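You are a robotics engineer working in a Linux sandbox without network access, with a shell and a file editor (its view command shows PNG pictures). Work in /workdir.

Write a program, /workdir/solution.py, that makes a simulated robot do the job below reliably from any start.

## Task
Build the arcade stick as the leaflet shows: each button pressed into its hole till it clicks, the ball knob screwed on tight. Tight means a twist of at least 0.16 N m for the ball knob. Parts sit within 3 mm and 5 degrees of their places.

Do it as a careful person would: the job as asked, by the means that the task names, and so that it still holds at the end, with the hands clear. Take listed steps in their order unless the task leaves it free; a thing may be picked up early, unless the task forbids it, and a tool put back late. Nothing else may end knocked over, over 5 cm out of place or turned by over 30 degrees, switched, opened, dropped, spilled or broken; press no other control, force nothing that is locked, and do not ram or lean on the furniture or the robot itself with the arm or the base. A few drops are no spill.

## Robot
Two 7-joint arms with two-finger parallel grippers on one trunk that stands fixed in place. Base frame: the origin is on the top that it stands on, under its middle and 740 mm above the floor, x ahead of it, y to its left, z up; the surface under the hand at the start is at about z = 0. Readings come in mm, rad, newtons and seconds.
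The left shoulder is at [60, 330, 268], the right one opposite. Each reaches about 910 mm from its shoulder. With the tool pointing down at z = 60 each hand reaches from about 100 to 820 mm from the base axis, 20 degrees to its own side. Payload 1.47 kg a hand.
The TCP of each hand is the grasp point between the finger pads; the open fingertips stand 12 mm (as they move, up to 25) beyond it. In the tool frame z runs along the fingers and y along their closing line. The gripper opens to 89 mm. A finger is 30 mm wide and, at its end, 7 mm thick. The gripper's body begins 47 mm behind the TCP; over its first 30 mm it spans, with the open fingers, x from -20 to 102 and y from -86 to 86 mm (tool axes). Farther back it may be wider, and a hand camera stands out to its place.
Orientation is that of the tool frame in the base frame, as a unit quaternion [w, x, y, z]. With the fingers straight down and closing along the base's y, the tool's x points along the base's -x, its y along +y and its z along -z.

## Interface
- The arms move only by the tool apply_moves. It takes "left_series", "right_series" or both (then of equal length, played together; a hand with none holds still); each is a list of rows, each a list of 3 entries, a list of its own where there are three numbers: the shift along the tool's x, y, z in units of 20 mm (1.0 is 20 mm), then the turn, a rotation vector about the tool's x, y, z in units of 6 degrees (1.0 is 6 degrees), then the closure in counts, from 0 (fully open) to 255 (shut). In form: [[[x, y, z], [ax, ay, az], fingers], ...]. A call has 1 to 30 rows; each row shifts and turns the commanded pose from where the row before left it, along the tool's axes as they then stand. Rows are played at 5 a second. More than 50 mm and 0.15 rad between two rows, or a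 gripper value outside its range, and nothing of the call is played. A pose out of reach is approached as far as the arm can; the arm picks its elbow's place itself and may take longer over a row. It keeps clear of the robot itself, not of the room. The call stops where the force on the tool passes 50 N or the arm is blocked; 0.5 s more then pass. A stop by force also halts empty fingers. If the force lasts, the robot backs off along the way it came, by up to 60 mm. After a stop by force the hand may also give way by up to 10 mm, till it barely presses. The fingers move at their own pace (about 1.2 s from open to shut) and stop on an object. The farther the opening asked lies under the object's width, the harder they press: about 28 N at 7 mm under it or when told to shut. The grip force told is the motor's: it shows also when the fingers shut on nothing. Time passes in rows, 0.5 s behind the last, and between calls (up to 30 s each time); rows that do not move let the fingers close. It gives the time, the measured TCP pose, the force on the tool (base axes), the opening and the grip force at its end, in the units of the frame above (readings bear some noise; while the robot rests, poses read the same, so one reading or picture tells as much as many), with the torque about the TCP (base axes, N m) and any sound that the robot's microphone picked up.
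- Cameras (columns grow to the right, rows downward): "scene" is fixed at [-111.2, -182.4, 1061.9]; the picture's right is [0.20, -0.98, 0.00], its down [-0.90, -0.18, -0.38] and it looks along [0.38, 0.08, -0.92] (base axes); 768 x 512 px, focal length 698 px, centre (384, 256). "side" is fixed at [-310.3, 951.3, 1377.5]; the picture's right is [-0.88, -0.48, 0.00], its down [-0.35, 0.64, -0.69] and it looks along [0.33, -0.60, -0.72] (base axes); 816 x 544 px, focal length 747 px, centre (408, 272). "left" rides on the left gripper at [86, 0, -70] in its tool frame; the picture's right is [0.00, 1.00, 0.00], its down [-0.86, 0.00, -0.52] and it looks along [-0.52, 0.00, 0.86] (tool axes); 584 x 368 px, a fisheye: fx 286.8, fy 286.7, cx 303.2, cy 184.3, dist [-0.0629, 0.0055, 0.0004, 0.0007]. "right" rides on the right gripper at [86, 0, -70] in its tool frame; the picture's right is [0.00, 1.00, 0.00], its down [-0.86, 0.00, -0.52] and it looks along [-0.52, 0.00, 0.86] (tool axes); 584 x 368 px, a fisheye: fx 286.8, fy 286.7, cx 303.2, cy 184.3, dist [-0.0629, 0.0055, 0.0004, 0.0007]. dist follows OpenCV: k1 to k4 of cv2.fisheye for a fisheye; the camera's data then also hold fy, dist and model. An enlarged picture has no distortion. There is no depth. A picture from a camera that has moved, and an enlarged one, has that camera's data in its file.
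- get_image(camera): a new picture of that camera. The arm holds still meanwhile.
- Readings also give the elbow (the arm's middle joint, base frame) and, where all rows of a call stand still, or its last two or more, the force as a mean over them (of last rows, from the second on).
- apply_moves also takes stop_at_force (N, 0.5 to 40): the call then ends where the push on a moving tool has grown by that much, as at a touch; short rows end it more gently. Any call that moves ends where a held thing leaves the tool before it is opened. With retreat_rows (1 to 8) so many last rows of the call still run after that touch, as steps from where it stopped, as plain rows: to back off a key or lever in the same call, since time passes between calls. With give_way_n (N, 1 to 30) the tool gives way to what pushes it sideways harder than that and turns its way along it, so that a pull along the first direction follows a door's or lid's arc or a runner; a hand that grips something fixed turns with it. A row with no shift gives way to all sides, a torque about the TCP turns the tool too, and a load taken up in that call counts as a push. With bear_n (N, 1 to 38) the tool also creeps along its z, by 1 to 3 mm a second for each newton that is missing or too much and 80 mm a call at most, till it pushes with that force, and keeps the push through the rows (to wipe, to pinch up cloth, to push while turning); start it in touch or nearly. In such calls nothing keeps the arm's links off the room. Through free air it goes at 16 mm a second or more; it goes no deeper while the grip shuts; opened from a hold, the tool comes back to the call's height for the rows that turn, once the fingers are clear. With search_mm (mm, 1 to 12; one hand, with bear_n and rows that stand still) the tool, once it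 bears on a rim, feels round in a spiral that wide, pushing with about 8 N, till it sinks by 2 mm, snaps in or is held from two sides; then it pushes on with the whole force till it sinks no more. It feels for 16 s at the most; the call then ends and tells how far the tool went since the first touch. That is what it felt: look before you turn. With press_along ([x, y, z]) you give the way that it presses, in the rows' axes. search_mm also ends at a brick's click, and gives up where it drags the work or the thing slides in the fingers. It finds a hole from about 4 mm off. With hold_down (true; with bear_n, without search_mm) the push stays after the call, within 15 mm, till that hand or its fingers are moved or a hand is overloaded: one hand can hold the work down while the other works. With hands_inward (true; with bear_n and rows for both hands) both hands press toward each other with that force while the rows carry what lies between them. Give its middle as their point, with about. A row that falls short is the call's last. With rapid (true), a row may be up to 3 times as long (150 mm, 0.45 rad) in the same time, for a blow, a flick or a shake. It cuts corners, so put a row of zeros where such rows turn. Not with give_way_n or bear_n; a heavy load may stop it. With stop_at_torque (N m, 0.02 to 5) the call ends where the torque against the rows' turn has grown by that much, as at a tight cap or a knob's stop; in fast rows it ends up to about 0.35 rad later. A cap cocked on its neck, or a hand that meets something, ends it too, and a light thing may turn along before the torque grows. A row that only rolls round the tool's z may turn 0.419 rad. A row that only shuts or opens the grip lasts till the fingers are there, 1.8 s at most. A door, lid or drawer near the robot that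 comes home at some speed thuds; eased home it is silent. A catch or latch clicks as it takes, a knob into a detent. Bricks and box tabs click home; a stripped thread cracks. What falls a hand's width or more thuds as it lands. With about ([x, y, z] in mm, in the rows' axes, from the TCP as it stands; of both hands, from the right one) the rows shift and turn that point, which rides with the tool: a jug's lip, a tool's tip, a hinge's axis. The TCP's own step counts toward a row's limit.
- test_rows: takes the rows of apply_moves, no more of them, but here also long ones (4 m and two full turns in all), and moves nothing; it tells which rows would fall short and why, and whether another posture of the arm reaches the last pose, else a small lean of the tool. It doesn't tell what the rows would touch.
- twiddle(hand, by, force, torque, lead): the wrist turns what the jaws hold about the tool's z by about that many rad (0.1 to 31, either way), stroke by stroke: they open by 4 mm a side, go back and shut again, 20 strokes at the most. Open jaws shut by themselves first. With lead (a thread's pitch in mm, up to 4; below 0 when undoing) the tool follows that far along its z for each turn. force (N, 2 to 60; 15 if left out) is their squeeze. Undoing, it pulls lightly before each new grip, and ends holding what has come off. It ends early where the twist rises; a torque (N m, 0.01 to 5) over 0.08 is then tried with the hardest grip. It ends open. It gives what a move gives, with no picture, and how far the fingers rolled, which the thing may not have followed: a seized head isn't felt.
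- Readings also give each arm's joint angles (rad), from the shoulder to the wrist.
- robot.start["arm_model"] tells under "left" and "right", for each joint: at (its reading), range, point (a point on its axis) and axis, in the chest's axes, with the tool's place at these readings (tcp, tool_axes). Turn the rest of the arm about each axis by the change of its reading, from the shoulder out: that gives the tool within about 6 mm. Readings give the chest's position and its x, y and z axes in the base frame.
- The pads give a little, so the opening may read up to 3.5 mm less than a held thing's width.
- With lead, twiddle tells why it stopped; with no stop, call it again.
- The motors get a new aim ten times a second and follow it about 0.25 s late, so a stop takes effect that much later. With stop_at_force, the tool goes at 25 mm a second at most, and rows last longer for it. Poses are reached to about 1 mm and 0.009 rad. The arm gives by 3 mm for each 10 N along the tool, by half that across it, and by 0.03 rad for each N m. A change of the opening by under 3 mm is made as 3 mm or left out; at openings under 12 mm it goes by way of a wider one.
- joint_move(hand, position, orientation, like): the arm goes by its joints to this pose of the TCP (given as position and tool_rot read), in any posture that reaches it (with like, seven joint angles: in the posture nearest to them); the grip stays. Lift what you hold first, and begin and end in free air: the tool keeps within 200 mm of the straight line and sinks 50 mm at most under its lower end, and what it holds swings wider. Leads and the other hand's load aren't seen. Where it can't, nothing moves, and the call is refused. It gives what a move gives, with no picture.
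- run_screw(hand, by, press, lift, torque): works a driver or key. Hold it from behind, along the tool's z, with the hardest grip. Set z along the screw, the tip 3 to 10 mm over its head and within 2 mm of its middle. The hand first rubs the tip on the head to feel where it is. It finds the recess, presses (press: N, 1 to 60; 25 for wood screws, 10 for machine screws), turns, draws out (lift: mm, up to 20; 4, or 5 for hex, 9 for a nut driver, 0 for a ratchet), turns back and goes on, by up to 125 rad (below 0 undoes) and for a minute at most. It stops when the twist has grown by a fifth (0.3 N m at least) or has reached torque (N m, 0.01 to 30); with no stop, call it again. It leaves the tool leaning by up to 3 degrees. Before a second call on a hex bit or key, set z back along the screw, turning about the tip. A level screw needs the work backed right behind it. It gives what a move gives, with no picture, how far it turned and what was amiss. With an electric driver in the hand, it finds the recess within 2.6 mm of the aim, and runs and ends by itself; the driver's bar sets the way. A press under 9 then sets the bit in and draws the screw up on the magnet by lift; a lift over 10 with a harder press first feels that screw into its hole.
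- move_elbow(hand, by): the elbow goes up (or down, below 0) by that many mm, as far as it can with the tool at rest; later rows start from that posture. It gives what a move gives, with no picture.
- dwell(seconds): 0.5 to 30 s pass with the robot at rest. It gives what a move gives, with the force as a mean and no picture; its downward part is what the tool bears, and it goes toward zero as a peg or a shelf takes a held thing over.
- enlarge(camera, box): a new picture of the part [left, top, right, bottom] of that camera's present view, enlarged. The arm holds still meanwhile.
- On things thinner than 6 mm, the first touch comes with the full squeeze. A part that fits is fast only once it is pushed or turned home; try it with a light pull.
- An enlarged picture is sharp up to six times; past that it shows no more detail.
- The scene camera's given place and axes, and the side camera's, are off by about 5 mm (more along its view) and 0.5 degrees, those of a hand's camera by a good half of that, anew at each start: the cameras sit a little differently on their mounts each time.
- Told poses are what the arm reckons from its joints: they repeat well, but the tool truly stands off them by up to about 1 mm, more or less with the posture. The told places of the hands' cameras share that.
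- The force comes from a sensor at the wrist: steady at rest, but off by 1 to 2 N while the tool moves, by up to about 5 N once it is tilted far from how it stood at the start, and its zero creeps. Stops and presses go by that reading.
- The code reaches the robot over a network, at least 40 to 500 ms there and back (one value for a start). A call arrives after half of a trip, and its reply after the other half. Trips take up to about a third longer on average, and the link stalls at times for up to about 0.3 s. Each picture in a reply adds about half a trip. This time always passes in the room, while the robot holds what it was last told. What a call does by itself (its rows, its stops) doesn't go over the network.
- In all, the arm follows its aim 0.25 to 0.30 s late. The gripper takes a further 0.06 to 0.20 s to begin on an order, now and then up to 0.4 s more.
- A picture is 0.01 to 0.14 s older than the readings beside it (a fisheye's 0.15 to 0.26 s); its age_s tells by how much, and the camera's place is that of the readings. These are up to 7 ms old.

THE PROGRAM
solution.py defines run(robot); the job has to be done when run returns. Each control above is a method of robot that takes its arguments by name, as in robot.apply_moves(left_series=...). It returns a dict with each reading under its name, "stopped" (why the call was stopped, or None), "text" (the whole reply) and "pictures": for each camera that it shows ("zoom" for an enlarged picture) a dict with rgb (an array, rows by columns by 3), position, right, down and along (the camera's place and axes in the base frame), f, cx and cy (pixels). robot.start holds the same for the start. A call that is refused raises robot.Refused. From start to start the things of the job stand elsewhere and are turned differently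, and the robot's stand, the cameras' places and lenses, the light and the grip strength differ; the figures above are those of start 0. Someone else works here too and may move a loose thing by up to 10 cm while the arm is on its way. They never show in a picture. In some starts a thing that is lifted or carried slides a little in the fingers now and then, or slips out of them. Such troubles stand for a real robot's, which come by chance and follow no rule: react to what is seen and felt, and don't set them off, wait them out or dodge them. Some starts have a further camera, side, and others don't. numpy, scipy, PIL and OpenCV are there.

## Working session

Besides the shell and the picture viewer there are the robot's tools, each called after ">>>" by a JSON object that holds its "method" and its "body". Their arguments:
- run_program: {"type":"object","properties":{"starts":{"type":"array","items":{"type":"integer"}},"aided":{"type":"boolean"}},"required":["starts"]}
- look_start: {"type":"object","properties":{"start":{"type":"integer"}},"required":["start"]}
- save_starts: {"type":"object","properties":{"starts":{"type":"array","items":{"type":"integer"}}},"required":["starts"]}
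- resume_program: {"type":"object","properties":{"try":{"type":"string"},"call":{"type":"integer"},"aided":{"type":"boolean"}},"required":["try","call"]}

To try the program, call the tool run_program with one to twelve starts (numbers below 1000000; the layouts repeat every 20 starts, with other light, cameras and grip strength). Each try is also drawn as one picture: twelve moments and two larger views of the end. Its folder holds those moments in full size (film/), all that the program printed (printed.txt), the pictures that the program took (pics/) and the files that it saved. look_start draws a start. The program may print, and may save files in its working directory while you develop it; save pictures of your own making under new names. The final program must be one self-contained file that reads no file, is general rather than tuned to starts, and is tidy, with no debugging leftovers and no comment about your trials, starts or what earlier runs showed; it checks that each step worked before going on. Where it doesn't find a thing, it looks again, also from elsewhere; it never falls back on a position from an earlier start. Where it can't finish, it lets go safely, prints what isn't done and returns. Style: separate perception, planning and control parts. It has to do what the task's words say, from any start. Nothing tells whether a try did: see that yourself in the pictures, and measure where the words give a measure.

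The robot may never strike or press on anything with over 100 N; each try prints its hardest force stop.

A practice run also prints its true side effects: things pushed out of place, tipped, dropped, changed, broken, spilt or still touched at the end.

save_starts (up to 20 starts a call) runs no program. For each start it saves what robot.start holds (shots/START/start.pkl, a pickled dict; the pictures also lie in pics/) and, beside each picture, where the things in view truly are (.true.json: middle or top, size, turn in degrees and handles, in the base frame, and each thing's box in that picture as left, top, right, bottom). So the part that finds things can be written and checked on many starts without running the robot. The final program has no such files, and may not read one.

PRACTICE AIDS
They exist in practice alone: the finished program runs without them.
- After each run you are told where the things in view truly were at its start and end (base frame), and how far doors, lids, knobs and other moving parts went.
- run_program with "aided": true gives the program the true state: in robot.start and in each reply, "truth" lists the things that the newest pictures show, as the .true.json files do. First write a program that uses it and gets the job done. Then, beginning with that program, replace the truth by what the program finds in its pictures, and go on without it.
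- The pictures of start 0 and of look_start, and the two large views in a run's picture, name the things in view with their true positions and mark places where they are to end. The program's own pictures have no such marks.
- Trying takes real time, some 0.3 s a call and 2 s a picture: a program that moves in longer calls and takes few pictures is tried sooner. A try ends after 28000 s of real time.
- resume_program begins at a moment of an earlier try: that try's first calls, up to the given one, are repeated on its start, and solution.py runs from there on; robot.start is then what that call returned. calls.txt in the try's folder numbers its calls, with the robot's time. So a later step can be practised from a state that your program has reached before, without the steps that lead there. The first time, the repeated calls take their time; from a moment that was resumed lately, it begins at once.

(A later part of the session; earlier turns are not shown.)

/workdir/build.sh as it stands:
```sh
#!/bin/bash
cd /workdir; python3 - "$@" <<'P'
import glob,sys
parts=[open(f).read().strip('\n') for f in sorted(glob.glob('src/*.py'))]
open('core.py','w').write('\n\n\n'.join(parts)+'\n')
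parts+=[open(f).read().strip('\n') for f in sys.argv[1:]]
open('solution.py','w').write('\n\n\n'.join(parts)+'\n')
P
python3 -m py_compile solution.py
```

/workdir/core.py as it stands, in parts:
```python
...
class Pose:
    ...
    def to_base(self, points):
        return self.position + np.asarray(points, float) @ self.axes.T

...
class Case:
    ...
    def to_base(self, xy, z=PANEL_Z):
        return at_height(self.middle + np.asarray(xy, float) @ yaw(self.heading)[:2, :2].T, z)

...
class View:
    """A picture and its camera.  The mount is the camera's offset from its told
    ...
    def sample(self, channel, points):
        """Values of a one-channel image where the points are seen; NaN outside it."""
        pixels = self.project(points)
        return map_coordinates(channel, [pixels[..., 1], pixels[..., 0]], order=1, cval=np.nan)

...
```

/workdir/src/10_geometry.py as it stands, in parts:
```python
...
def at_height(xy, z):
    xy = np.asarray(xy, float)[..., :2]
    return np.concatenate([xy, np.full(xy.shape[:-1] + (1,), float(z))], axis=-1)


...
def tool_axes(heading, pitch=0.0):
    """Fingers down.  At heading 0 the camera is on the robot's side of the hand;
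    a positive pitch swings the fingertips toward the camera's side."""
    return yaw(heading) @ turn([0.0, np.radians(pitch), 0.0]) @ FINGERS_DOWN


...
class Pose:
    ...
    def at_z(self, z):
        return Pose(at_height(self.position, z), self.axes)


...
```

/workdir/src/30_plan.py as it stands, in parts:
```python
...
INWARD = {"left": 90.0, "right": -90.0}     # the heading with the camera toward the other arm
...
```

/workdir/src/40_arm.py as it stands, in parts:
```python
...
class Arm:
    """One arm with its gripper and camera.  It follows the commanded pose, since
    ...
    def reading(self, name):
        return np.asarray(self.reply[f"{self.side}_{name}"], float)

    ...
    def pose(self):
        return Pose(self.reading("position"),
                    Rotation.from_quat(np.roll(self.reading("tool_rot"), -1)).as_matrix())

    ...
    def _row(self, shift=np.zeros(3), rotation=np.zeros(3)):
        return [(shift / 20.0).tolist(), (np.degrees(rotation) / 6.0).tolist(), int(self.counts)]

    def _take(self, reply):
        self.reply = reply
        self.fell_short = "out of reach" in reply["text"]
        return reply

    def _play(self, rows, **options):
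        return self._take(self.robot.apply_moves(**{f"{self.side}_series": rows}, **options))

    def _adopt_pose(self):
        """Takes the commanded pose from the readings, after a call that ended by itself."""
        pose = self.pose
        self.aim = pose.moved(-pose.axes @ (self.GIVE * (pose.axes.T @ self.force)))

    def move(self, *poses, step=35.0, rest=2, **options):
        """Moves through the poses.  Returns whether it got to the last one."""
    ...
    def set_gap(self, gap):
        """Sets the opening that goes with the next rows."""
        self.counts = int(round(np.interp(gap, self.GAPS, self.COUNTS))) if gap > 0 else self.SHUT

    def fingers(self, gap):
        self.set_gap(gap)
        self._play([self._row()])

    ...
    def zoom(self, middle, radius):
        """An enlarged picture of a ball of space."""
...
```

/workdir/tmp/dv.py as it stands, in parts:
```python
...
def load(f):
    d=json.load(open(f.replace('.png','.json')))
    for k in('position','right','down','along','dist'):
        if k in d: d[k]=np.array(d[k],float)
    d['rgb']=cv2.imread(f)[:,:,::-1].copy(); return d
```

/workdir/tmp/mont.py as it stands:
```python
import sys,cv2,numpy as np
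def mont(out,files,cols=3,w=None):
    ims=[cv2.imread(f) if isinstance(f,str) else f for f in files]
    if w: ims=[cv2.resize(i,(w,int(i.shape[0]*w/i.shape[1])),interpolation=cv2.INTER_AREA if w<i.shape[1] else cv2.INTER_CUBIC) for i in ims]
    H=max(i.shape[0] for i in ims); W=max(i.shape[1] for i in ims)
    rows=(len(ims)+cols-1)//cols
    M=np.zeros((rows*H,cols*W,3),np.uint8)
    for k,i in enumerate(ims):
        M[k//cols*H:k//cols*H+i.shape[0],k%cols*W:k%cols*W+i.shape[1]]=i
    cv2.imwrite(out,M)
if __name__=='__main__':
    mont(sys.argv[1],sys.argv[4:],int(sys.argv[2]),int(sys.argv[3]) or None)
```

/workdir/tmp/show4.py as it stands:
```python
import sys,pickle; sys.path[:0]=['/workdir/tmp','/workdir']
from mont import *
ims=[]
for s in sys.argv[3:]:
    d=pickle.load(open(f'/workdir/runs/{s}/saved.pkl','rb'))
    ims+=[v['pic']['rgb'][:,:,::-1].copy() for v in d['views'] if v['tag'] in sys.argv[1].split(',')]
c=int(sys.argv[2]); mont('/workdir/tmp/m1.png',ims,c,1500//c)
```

View /workdir/tmp/m1.png

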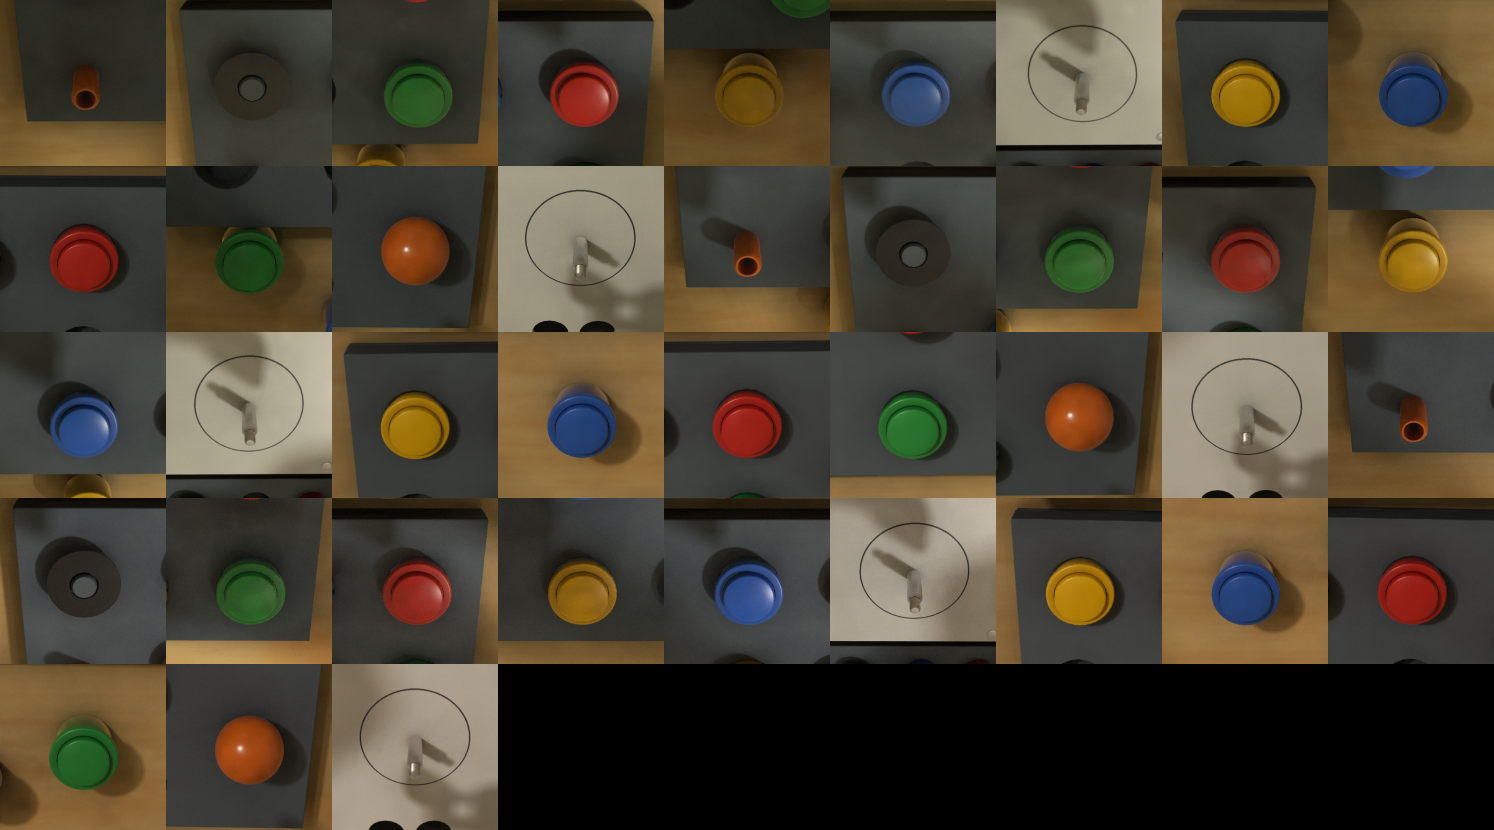

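```bash
cd /workdir
cat > tmp/dev.py <<'E'
import pickle as _pk
_LOG=open('log.txt','w')
def log(*a):
    print(*[np.round(x,2).tolist() if isinstance(x,np.ndarray) else (round(x,2) if isinstance(x,float) else x) for x in a],file=_LOG,flush=True)
def st(a,tag=''):
    r=a.reply
    extra=[l[:230] for l in r['text'].split('\n') if not l.startswith(('left_','right_','chest','time','left joints allow','right joints allow'))]
    log(r['time'],tag,'aim',a.aim.position,'at',a.pose.position,'F',a.force,'T',a.reading('torque'),'gap',a.gap,extra)
def tr(robot,side,name):
    return [(t['centre'],t['tilt'],t['foot_top_z'],t['yaw']) for t in robot.get_image(camera=side)['truth'] if name in t['name']]
E
cat > tmp/e5.py <<'E'
def run(robot):
    L,R=Arm(robot,'left'),Arm(robot,'right')
    L.mount=np.r_[3.57,3.8,3.,np.radians([.25,.13,-.03])]; R.mount=np.r_[-2.08,-1.96,-1.15,np.radians([-.23,-.02,-.41])]
    def P(a,x,y,z): return Pose(np.array([x,y,z],float),tool_axes(INWARD[a.side]))
    def pick(a,x,y,z,gap):
        a.set_gap(gap); a.move(a.aim.at_z(150),P(a,x,y,150),P(a,x,y,z+10)); a.move(P(a,x,y,z),step=4); st(a,'down'); a.fingers(0); st(a,'shut'); a.move(P(a,x,y,150)); st(a,'up')
    def down(a,x,y,zs,f=5):
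        for z in zs:
            ok=a.move(a.aim.at_z(z),step=1.5,stop_at_force=f); st(a,'d')
            if not ok: break
    R.move(P(R,320,-330,250))
    S=np.array([281.6,-2.2])
    a=L; pick(a,337,196,56.7,35)
    a.move(P(a,*S,150),P(a,*S,131)); st(a); a.zoom(at_height(S,95),30)
    down(a,*S,[126,122,118,115,112,108,100,92,89.5,88])
    a.zoom(at_height(S,70),30); a.fingers(30); a.move(a.aim.at_z(140)); log(tr(robot,'left','shaft sleeve'))
    pick(a,337,132,48.2,52)
    a.move(P(a,*S,150),P(a,*S,114)); st(a); a.zoom(at_height(S,85),30)
    down(a,*S,[106,102,100,98,96,90,80,78])
    a.zoom(at_height(S,70),30)
    if a.pose.position[2]>90:
        a._play([a._row()]*3,bear_n=4,search_mm=2); a._adopt_pose(); st(a,'search');a.zoom(at_height(S,70),30)
    a.fingers(48); a.move(a.aim.at_z(140)); a.zoom(at_height(S,70),30); log(tr(robot,'left','washer'))
    a.move(P(a,320,330,250))
    a=R; S=np.array([282.4,-2.1]); pick(a,337,-340,48,52)
    a.move(P(a,*S,150),P(a,*S,125)); st(a); a.zoom(at_height(S,100),30)
    down(a,*S,[120,118,117,116,115,114,112,110])
    a.zoom(at_height(S,95),30)
    a._play([a._row()]*3,bear_n=5,search_mm=2); a._adopt_pose(); st(a,'search'); log(tr(robot,'right','knob'))
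    for i in range(5):
        a._take(robot.twiddle(hand='right',by=20,force=20,torque=0.2,lead=1.0)); st(a,'twiddle'); log(a.reply['text'].split('\n')[-3:],a.reading('joint angles'),tr(robot,'right','knob'))
        a.zoom(at_height(S,95),30)
        if a.reply['stopped']: break
E
./build.sh tmp/dev.py tmp/e5.py
```

```text
(no output)
```

>>> {"method": "run_program", "body": {"starts": [0], "aided": true}}

```text
start 0: the program ran to its end; ended at 269 s after 65 calls; force stops 0; side effects: none; picture: runs/008_start0/film.png
truly, at the start (base frame, mm): shaft sleeve middle [337.0, 196.0, 33.0], turned -90.0 degrees; dust washer middle [337.0, 132.0, 29.0], turned -90.0 degrees; green arcade button middle [215.0, 191.0, 20.0], turned -90.0 degrees; red arcade button middle [215.0, 129.0, 20.0], turned -90.0 degrees; yellow arcade button middle [238.0, 247.0, 16.0], turned -34.0 degrees; blue arcade button middle [273.0, 129.0, 20.0], turned -90.0 degrees; yellow arcade button middle [215.0, -309.0, 20.0], turned -90.0 degrees; blue arcade button middle [284.0, -464.0, 16.0], turned 23.0 degrees; red arcade button middle [273.0, -309.0, 20.0], turned -90.0 degrees; green arcade button middle [226.0, -421.0, 16.0], turned 84.0 degrees; ball knob middle [337.0, -340.0, 37.0], turned -90.0 degrees; arcade stick leaflet middle [517.0, -357.0, 133.0], turned -91.0 degrees; teal t-shirt middle [530.0, 34.0, 46.0], its own corners (two of the hem, then the upper outer ends) [[629.0, -9.0, 2.0], [597.0, 10.0, 2.0], [627.0, 73.0, 31.0], [626.0, 60.0, 4.0]], the middle of its top edge [472.0, 55.0, 79.0], 13% lying open; sleeve holder middle [277.0, 160.0, 16.0], turned -90.0 degrees; ball holder middle [277.0, -340.0, 14.0], turned -90.0 degrees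; arcade stick case middle [282.0, -90.0, 45.0], turned -90.0 degrees
truly, at the end (base frame, mm): shaft sleeve middle [278.0, -4.0, 65.0], turned -89.0 degrees; dust washer middle [277.0, -3.0, 53.0], turned -89.0 degrees; green arcade button middle [214.0, 191.0, 20.0], turned -90.0 degrees; red arcade button middle [215.0, 129.0, 20.0], turned -90.0 degrees; yellow arcade button middle [238.0, 247.0, 16.0], turned -34.0 degrees; blue arcade button middle [273.0, 129.0, 20.0], turned -90.0 degrees; yellow arcade button middle [215.0, -309.0, 20.0], turned -90.0 degrees; blue arcade button middle [284.0, -464.0, 16.0], turned 23.0 degrees; red arcade button middle [273.0, -309.0, 20.0], turned -90.0 degrees; green arcade button middle [226.0, -421.0, 16.0], turned 84.0 degrees; ball knob middle [278.0, -4.0, 97.0], turned -81.0 degrees; arcade stick case middle [279.0, -92.0, 45.0], turned -89.0 degrees; sleeve holder middle [277.0, 160.0, 16.0], turned -90.0 degrees; teal t-shirt middle [530.0, 34.0, 46.0], its own corners (two of the hem, then the upper outer ends) [[629.0, -9.0, 2.0], [597.0, 10.0, 2.0], [627.0, 73.0, 31.0], [626.0, 60.0, 4.0]], the middle of its top edge [472.0, 55.0, 79.0], 13% lying open; green lead middle [344.0, 420.0, 3.0]; green jack plug middle [217.0, 398.0, 7.0], turned -101.0 degrees
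```

```bash
cd /workdir; sed -e 's/the force on the tool changed.*//' runs/008_start0/log.txt | cut -c1-420; python3 tmp/mont.py tmp/m1.png 5 300 runs/008_start0/pics/*zoom.png
```

```text
10.7 down aim [337.0, 196.0, 56.7] at [337.0, 196.0, 56.5] F [-0.02, 0.14, -0.1] T [-0.03, 0.0, 0.01] gap 34.8 []
12.4 shut aim [337.0, 196.0, 56.7] at [337.0, 196.0, 56.5] F [-0.05, 0.16, -0.01] T [0.0, -0.02, 0.0] gap 12.7 []
14.2 up aim [337.0, 196.0, 150.0] at [337.0, 196.0, 149.6] F [-0.41, 0.13, 0.33] T [-0.05, -0.01, 0.0] gap 12.7 []
16.8  aim [281.6, -2.2, 131.0] at [281.1, -2.2, 130.9] F [0.13, -0.04, -0.24] T [-0.03, 0.04, 0.0] gap 12.7 []
19.1 d aim [281.6, -2.2, 126.0] at [281.7, -2.5, 126.2] F [0.12, 0.02, 0.02] T [0.01, 0.02, 0.01] gap 12.7 []
20.9 d aim [281.6, -2.2, 122.0] at [281.6, -2.4, 122.5] F [0.01, 0.11, -0.07] T [-0.01, -0.02, 0.01] gap 12.7 []
22.7 d aim [281.6, -2.2, 118.0] at [281.8, -2.3, 118.5] F [0.01, 0.09, -0.05] T [-0.04, 0.01, 0.01] gap 12.7 []
24.3 d aim [281.6, -2.2, 115.0] at [281.5, -2.2, 115.2] F [0.02, 0.11, 0.02] T [0.01, -0.01, 0.01] gap 12.7 []
25.8 d aim [281.6, -2.2, 112.0] at [281.9, -2.5, 112.3] F [0.01, 0.15, 0.07] T [-0.01, 0.0, 0.01] gap 12.7 []
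27.6 d aim [281.6, -2.2, 108.0] at [281.7, -2.3, 108.7] F [0.01, 0.04, 0.05] T [0.0, -0.01, 0.01] gap 12.7 []
30.0 d aim [281.6, -2.2, 100.0] at [281.6, -2.2, 101.1] F [0.05, 0.1, -0.03] T [-0.02, 0.0, 0.0] gap 12.7 []
32.3 d aim [281.6, -2.2, 92.0] at [281.8, -2.3, 92.5] F [-0.14, 0.05, 0.01] T [-0.02, -0.02, 0.01] gap 12.7 []
33.9 d aim [281.6, -2.2, 89.5] at [281.6, -2.1, 90.5] F [-0.09, 0.14, 0.04] T [-0.03, -0.01, 0.01] gap 12.7 []
35.3 d aim [281.6, -2.2, 88.0] at [281.6, -2.2, 89.6] F [0.01, 0.07, 0.02] T [-0.03, 0.0, 0.01] gap 12.7 []
[([282.0, -2.0, 65.0], 0, [52.0, 79.0], -90.0)]
43.7 down aim [337.0, 132.0, 48.2] at [337.3, 131.8, 49.5] F [-0.04, 0.11, -0.04] T [-0.01, 0.0, 0.0] gap 52.3 []
45.3 shut aim [337.0, 132.0, 48.2] at [337.3, 131.8, 49.5] F [-0.19, 0.16, 0.13] T [0.01, -0.02, 0.0] gap 36.0 []
47.1 up aim [337.0, 132.0, 150.0] at [336.8, 132.3, 151.4] F [-0.4, 0.24, 0.24] T [0.01, -0.01, 0.0] gap 36.0 []
49.6  aim [281.6, -2.2, 114.0] at [281.4, -1.8, 115.5] F [0.11, -0.02, -0.24] T [0.01, 0.0, 0.0] gap 36.0 []
52.4 d aim [281.6, -2.2, 106.0] at [281.6, -2.1, 107.4] F [0.04, 0.09, 0.07] T [0.0, -0.01, 0.0] gap 36.0 []
54.2 d aim [281.6, -2.2, 102.0] at [281.5, -2.1, 103.7] F [-0.02, -0.01, -0.01] T [0.03, 0.0, 0.01] gap 36.0 []
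55.8 d aim [281.6, -2.2, 100.0] at [281.8, -2.5, 101.4] F [0.04, 0.01, -0.03] T [-0.02, 0.01, 0.0] gap 36.0 []
57.4 d aim [281.6, -2.2, 98.0] at [281.7, -2.5, 99.2] F [0.0, -0.02, 0.05] T [-0.01, -0.02, 0.0] gap 36.0 []
58.9 d aim [281.6, -2.2, 96.0] at [281.9, -2.4, 97.2] F [0.04, 0.08, -0.02] T [-0.02, -0.02, 0.0] gap 36.0 []
60.9 d aim [281.6, -2.2, 90.0] at [281.8, -2.2, 91.2] F [-0.01, 0.05, -0.04] T [-0.01, -0.01, 0.0] gap 36.0 []
63.5 d aim [281.6, -2.2, 80.0] at [281.8, -2.3, 81.5] F [-0.1, 0.16, -0.07] T [-0.03, -0.06, 0.0] gap 36.0 []
65.0 d aim [281.6, -2.2, 78.0] at [281.7, -2.1, 79.3] F [-0.03, 0.12, 0.0] T [-0.03, -0.02, 0.0] gap 36.0 []
[([281.0, -1.0, 53.0], 0, [52.0, 54.0], -90.0)]
76.9 down aim [337.0, -340.0, 48.0] at [337.4, -340.0, 47.6] F [0.15, 0.06, -0.06] T [-0.01, 0.03, 0.0] gap 52.1 []
78.4 shut aim [337.0, -340.0, 48.0] at [337.5, -339.9, 47.7] F [-0.09, 0.11, 0.26] T [-0.01, 0.02, 0.0] gap 34.8 []
80.2 up aim [337.0, -340.0, 150.0] at [337.1, -339.9, 149.6] F [-0.26, -0.04, 0.12] T [0.02, 0.02, 0.0] gap 34.8 []
83.6  aim [282.4, -2.1, 125.0] at [281.4, -2.3, 124.6] F [0.33, 0.33, -0.43] T [0.01, 0.04, 0.0] gap 34.8 []
86.0 d aim [282.4, -2.1, 120.0] at [282.1, -2.6, 120.1] F [0.28, 0.17, -0.02] T [-0.02, 0.04, 0.0] gap 34.8 []
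87.6 d aim [282.4, -2.1, 118.0] at [281.3, -2.5, 119.0] F [0.29, 0.0, -0.17] T [0.02, 0.06, 0.0] gap 34.8 []
88.9 d aim [282.4, -2.1, 117.0] at [281.4, -2.3, 117.3] F [0.23, 0.02, -0.16] T [0.01, 0.03, 0.0] gap 34.8 []
90.3 d aim [282.4, -2.1, 116.0] at [281.3, -2.5, 116.5] F [0.3, 0.03, -0.11] T [0.02, 0.05, 0.0] gap 34.8 []
91.7 d aim [282.4, -2.1, 115.0] at [281.5, -2.1, 115.2] F [0.6, 0.44, -0.15] T [0.04, 0.0, 0.0] gap 34.8 []
93.0 d aim [281.31, -2.07, 114.11] at [281.5, -1.8, 113.9] F [1.27, 1.82, -0.71] T [0.0, 0.08, 0.0] gap 34.8 ["stopped in row 3 (right hand): 
110.5 search aim [277.58, -3.76, 112.44] at [277.7, -3.6, 113.8] F [0.8, 1.12, 4.55] T [0.11, 0.02, 0.03] gap 34.8 ['the right tool went since the first touch: [-3.8, -1.8, -0.1]']
[([278.0, -4.0, 103.0], 0, [86.0, 119.0], -92.0)]
176.2 twiddle aim [277.58, -3.76, 112.44] at [277.5, -3.6, 111.8] F [0.17, 0.16, -0.25] T [-0.01, 0.02, -0.01] gap 50.9 ['fingers rolled: 19.024', 'strokes: 7']
['chest axes: [[1.0, 0.0, 0.0], [0.0, 1.0, 0.0], [0.0, 0.0, 1.0]]', 'fingers rolled: 19.024', 'strokes: 7'] [0.48, -0.08, 0.51, 2.49, 0.04, 0.72, 2.73] [([278.0, -4.0, 100.0], 0, [83.0, 116.0], -101.0)]
241.5 twiddle aim [277.58, -3.76, 112.44] at [278.6, -2.8, 110.0] F [0.05, 0.31, -0.73] T [-0.03, 0.02, 0.0] gap 50.9 ['fingers rolled: 15.708', 'strokes: 6']
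['chest axes: [[1.0, 0.0, 0.0], [0.0, 1.0, 0.0], [0.0, 0.0, 1.0]]', 'fingers rolled: 15.708', 'strokes: 6'] [0.39, -0.08, 0.59, 2.49, 0.05, 0.72, 2.73] [([278.0, -4.0, 97.0], 0, [81.0, 114.0], 78.0)]
267.8 twiddle aim [277.58, -3.76, 112.44] at [278.0, -3.7, 109.1] F [0.27, 0.54, -0.27] T [-0.04, 0.05, -0.01] gap 50.9 ['fingers rolled: 2.339', 'strokes: 3', 'stopped: the twist at the wrist rose to the torque asked for']
['fingers rolled: 2.339', 'strokes: 3', 'stopped: the twist at the wrist rose to the torque asked for'] [0.45, -0.08, 0.53, 2.49, 0.05, 0.71, 1.4] [([278.0, -4.0, 97.0], 0, [80.0, 113.0], -81.0)]
```

View /workdir/tmp/m1.png

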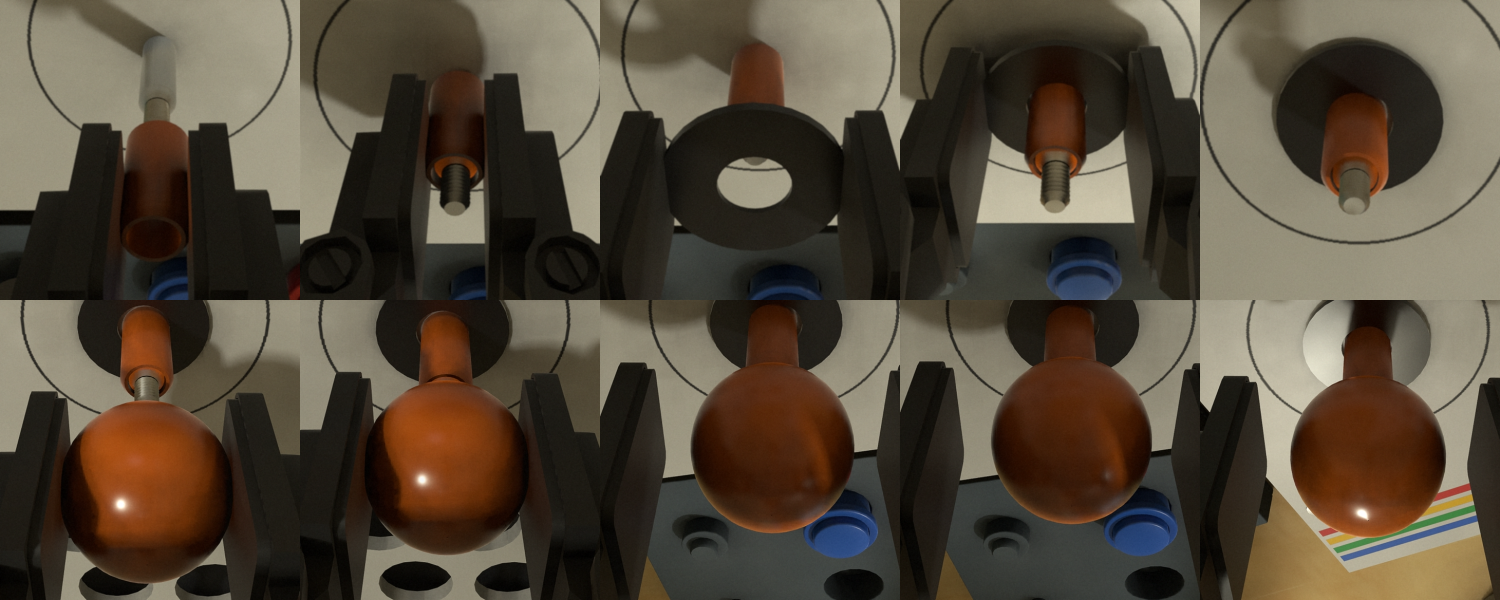

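```bash
cd /workdir
tail -12 runs/008_start0/calls.txt; cat > tmp/e6.py <<'E'
def run(robot):
    a=Arm(robot,'right') if 'right' in robot.start['pictures'] else None
    log(robot.start.keys(), robot.start['pictures'].keys())
    for tq in (0.3,0.45,0.6,0.9,1.3):
        r=robot.twiddle(hand='right',by=3,force=20,torque=tq,lead=1.0)
        log(tq,r['time'],r['right_position'],r['text'].split('chest axes')[1][50:],tr(robot,'right','knob'),tr(robot,'right','case'))
E
./build.sh tmp/dev.py tmp/e6.py
cat > tmp/col.py <<'E'
import sys,pickle,glob; sys.path[:0]=['/workdir/tmp','/workdir']
from core import *
for f in sorted(glob.glob('/workdir/runs/007_*/saved.pkl')):
    d=pickle.load(open(f,'rb'))
    for s in('left','right'):
        c=Case(*d['case'+s]); out=[]
        def col(v,P): return np.nanmedian(np.stack([v.sample(v.rgb[...,k].astype(float),P) for k in range(3)],-1).reshape(-1,3),0)
        g=np.random.RandomState(0).uniform(-1,1,(300,3))*[1,1,0]
        w=[col(View(v['pic'],d[s]),c.to_base([0,-55])+g*50) for v in d['views'] if v['side']==s and v['tag']=='calib']
        print(s,[(x/x[1]).round(2)[[0,2]].tolist() for x in w[::2]]); w=np.median([x/x[1] for x in w],0)
        def hs(x):
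            x=x/w; h=cv2.cvtColor(np.float32(x/255)[None,None],cv2.COLOR_RGB2HSV)[0,0]; return f'{h[0]:.0f}/{h[1]:.2f}/{h[2]*255:.0f}'
        for v in d['views']:
            if v['side']==s and v['tag']=='part':
                t=v['truth']; V=View(v['pic'],d[s]); P=at_height(t['centre'],t['foot_top_z'][1])
                if 'shaft' in t['name']: P=P+[0,5*(-1 if s=='left' else 1),-12]; k=2
                elif 'washer' in t['name']: P=P+[12,0,0]; k=2
                else: k=7
                out.append(f"{t['name'][:5]} {hs(col(V,P+g*k))} bg {hs(col(V,at_height(t['centre'],t['foot_top_z'][0] if t['foot_top_z'][0]==0 else 20)+[27,0,0]+g*2))}")
        print('   ',' | '.join(out))
E
python3 tmp/col.py
```

```text
54 93.2 s enlarge
55 110.5 s apply_moves
56 110.8 s get_image
57 176.2 s twiddle
58 176.5 s get_image
59 177.0 s enlarge
60 241.5 s twiddle
61 241.7 s get_image
62 242.1 s enlarge
63 267.8 s twiddle
64 268.1 s get_image
65 268.5 s enlarge
left [[1.04, 0.85], [1.04, 0.85], [1.04, 0.86]]
    shaft 22/0.89/65 bg 135/0.04/41 | dust  37/0.20/46 bg 165/0.06/53 | green 120/0.53/89 bg 134/0.06/45 | red a 3/0.75/149 bg 214/0.19/68 | yello 42/0.85/101 bg 37/0.56/70 | blue  222/0.62/138 bg 193/0.09/54
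right [[1.04, 0.85], [1.04, 0.85], [1.04, 0.85]]
    yello 45/0.94/151 bg 213/0.16/61 | blue  221/0.73/115 bg 37/0.43/119 | red a 4/0.82/129 bg 215/0.17/59 | green 121/0.60/65 bg 39/0.46/69 | ball  24/0.87/130 bg 213/0.17/54
left [[1.06, 0.9], [1.06, 0.9], [1.06, 0.91]]
    shaft 21/0.83/64 bg 208/0.11/58 | dust  29/0.11/42 bg 212/0.18/77 | green 122/0.52/95 bg 148/0.05/49 | red a 4/0.73/138 bg 195/0.03/50 | yello 42/0.84/136 bg 114/0.03/47 | blue  223/0.69/161 bg 211/0.19/73
right [[1.09, 0.88], [1.09, 0.89], [1.09, 0.88]]
    yello 46/0.93/161 bg 214/0.15/64 | blue  221/0.74/131 bg 36/0.50/115 | red a 4/0.82/133 bg 218/0.15/61 | green 130/0.67/96 bg 36/0.49/117 | ball  24/0.86/139 bg 214/0.16/59
left [[1.05, 0.86], [1.05, 0.86], [1.04, 0.87]]
    shaft 21/0.81/67 bg 208/0.14/68 | dust  33/0.14/43 bg 208/0.16/70 | green 121/0.51/98 bg 173/0.07/53 | red a 5/0.72/126 bg 194/0.05/57 | yello 43/0.85/158 bg 37/0.54/91 | blue  223/0.69/155 bg 214/0.18/77
right [[1.07, 0.87], [1.06, 0.87], [1.07, 0.87]]
    yello 46/0.95/149 bg 214/0.16/59 | blue  221/0.74/130 bg 36/0.45/129 | red a 4/0.82/141 bg 216/0.16/67 | green 130/0.66/113 bg 211/0.17/71 | ball  24/0.86/139 bg 213/0.16/61
```

>>> {"method": "resume_program", "body": {"try": "runs/008_start0", "call": 64, "aided": true}}

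```text
start 0: the program ran to its end; ended at 365 s after 15 calls; force stops 0; side effects: none; picture: runs/009_start0/film.png
truly, at the start (base frame, mm): shaft sleeve middle [337.0, 196.0, 33.0], turned -90.0 degrees; dust washer middle [337.0, 132.0, 29.0], turned -90.0 degrees; green arcade button middle [215.0, 191.0, 20.0], turned -90.0 degrees; red arcade button middle [215.0, 129.0, 20.0], turned -90.0 degrees; yellow arcade button middle [238.0, 247.0, 16.0], turned -34.0 degrees; blue arcade button middle [273.0, 129.0, 20.0], turned -90.0 degrees; yellow arcade button middle [215.0, -309.0, 20.0], turned -90.0 degrees; blue arcade button middle [284.0, -464.0, 16.0], turned 23.0 degrees; red arcade button middle [273.0, -309.0, 20.0], turned -90.0 degrees; green arcade button middle [226.0, -421.0, 16.0], turned 84.0 degrees; ball knob middle [337.0, -340.0, 37.0], turned -90.0 degrees; arcade stick leaflet middle [517.0, -357.0, 133.0], turned -91.0 degrees; teal t-shirt middle [530.0, 34.0, 46.0], its own corners (two of the hem, then the upper outer ends) [[629.0, -9.0, 2.0], [597.0, 10.0, 2.0], [627.0, 73.0, 31.0], [626.0, 60.0, 4.0]], the middle of its top edge [472.0, 55.0, 79.0], 13% lying open; sleeve holder middle [277.0, 160.0, 16.0], turned -90.0 degrees; ball holder middle [277.0, -340.0, 14.0], turned -90.0 degrees; arcade stick case middle [282.0, -90.0, 45.0], turned -90.0 degrees
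truly, at the end (base frame, mm): shaft sleeve middle [278.0, -4.0, 65.0], turned -89.0 degrees; dust washer middle [277.0, -3.0, 53.0], turned -89.0 degrees; green arcade button middle [214.0, 191.0, 20.0], turned -90.0 degrees; red arcade button middle [215.0, 129.0, 20.0], turned -90.0 degrees; yellow arcade button middle [238.0, 247.0, 16.0], turned -34.0 degrees; blue arcade button middle [273.0, 129.0, 20.0], turned -90.0 degrees; yellow arcade button middle [215.0, -309.0, 20.0], turned -90.0 degrees; blue arcade button middle [284.0, -464.0, 16.0], turned 23.0 degrees; red arcade button middle [273.0, -309.0, 20.0], turned -90.0 degrees; green arcade button middle [226.0, -421.0, 16.0], turned 84.0 degrees; ball knob middle [278.0, -4.0, 97.0], turned -89.0 degrees; arcade stick case middle [279.0, -92.0, 45.0], turned -89.0 degrees; sleeve holder middle [277.0, 160.0, 16.0], turned -90.0 degrees; teal t-shirt middle [530.0, 34.0, 46.0], its own corners (two of the hem, then the upper outer ends) [[629.0, -9.0, 2.0], [597.0, 10.0, 2.0], [627.0, 73.0, 31.0], [626.0, 60.0, 4.0]], the middle of its top edge [472.0, 55.0, 79.0], 13% lying open; green lead middle [344.0, 420.0, 3.0]; green jack plug middle [217.0, 398.0, 7.0], turned -101.0 degrees
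```

```bash
cd /workdir; cut -c1-460 runs/009_start0/log.txt | tail -n +2; head -1 runs/009_start0/log.txt | rev | cut -c1-200 | rev
```

```text
0.3 281.1 [278.1, -3.8, 109.3] 0]]
fingers rolled: 0.017
strokes: 2
stopped: the twist at the wrist rose to the torque asked for [([278.0, -4.0, 97.0], 0, [80.0, 113.0], -89.0)] [([279.0, -92.0, 45.0], 0, [0.0, 89.0], -89.0)]
0.45 295.7 [277.9, -3.8, 109.4] 0]]
fingers rolled: 0.017
strokes: 2
stopped: the twist at the wrist rose to the torque asked for [([278.0, -4.0, 97.0], 0, [80.0, 113.0], -88.0)] [([279.0, -92.0, 45.0], 0, [0.0, 89.0], -89.0)]
0.6 316.0 [277.8, -3.5, 107.9] 0]]
fingers rolled: 3.002
strokes: 2 [([278.0, -4.0, 97.0], 0, [80.0, 113.0], -89.0)] [([279.0, -92.0, 45.0], 0, [0.0, 89.0], -89.0)]
0.9 344.6 [277.2, -3.6, 107.6] 0]]
fingers rolled: 3.002
strokes: 3 [([278.0, -4.0, 97.0], 0, [80.0, 113.0], -89.0)] [([279.0, -92.0, 45.0], 0, [0.0, 89.0], -89.0)]
1.3 363.7 [277.9, -3.5, 106.8] 0]]
fingers rolled: 3.002
strokes: 3 [([278.0, -4.0, 97.0], 0, [80.0, 113.0], -89.0)] [([279.0, -92.0, 45.0], 0, [0.0, 89.0], -89.0)]bash: rev: command not found
bash: rev: command not found
```

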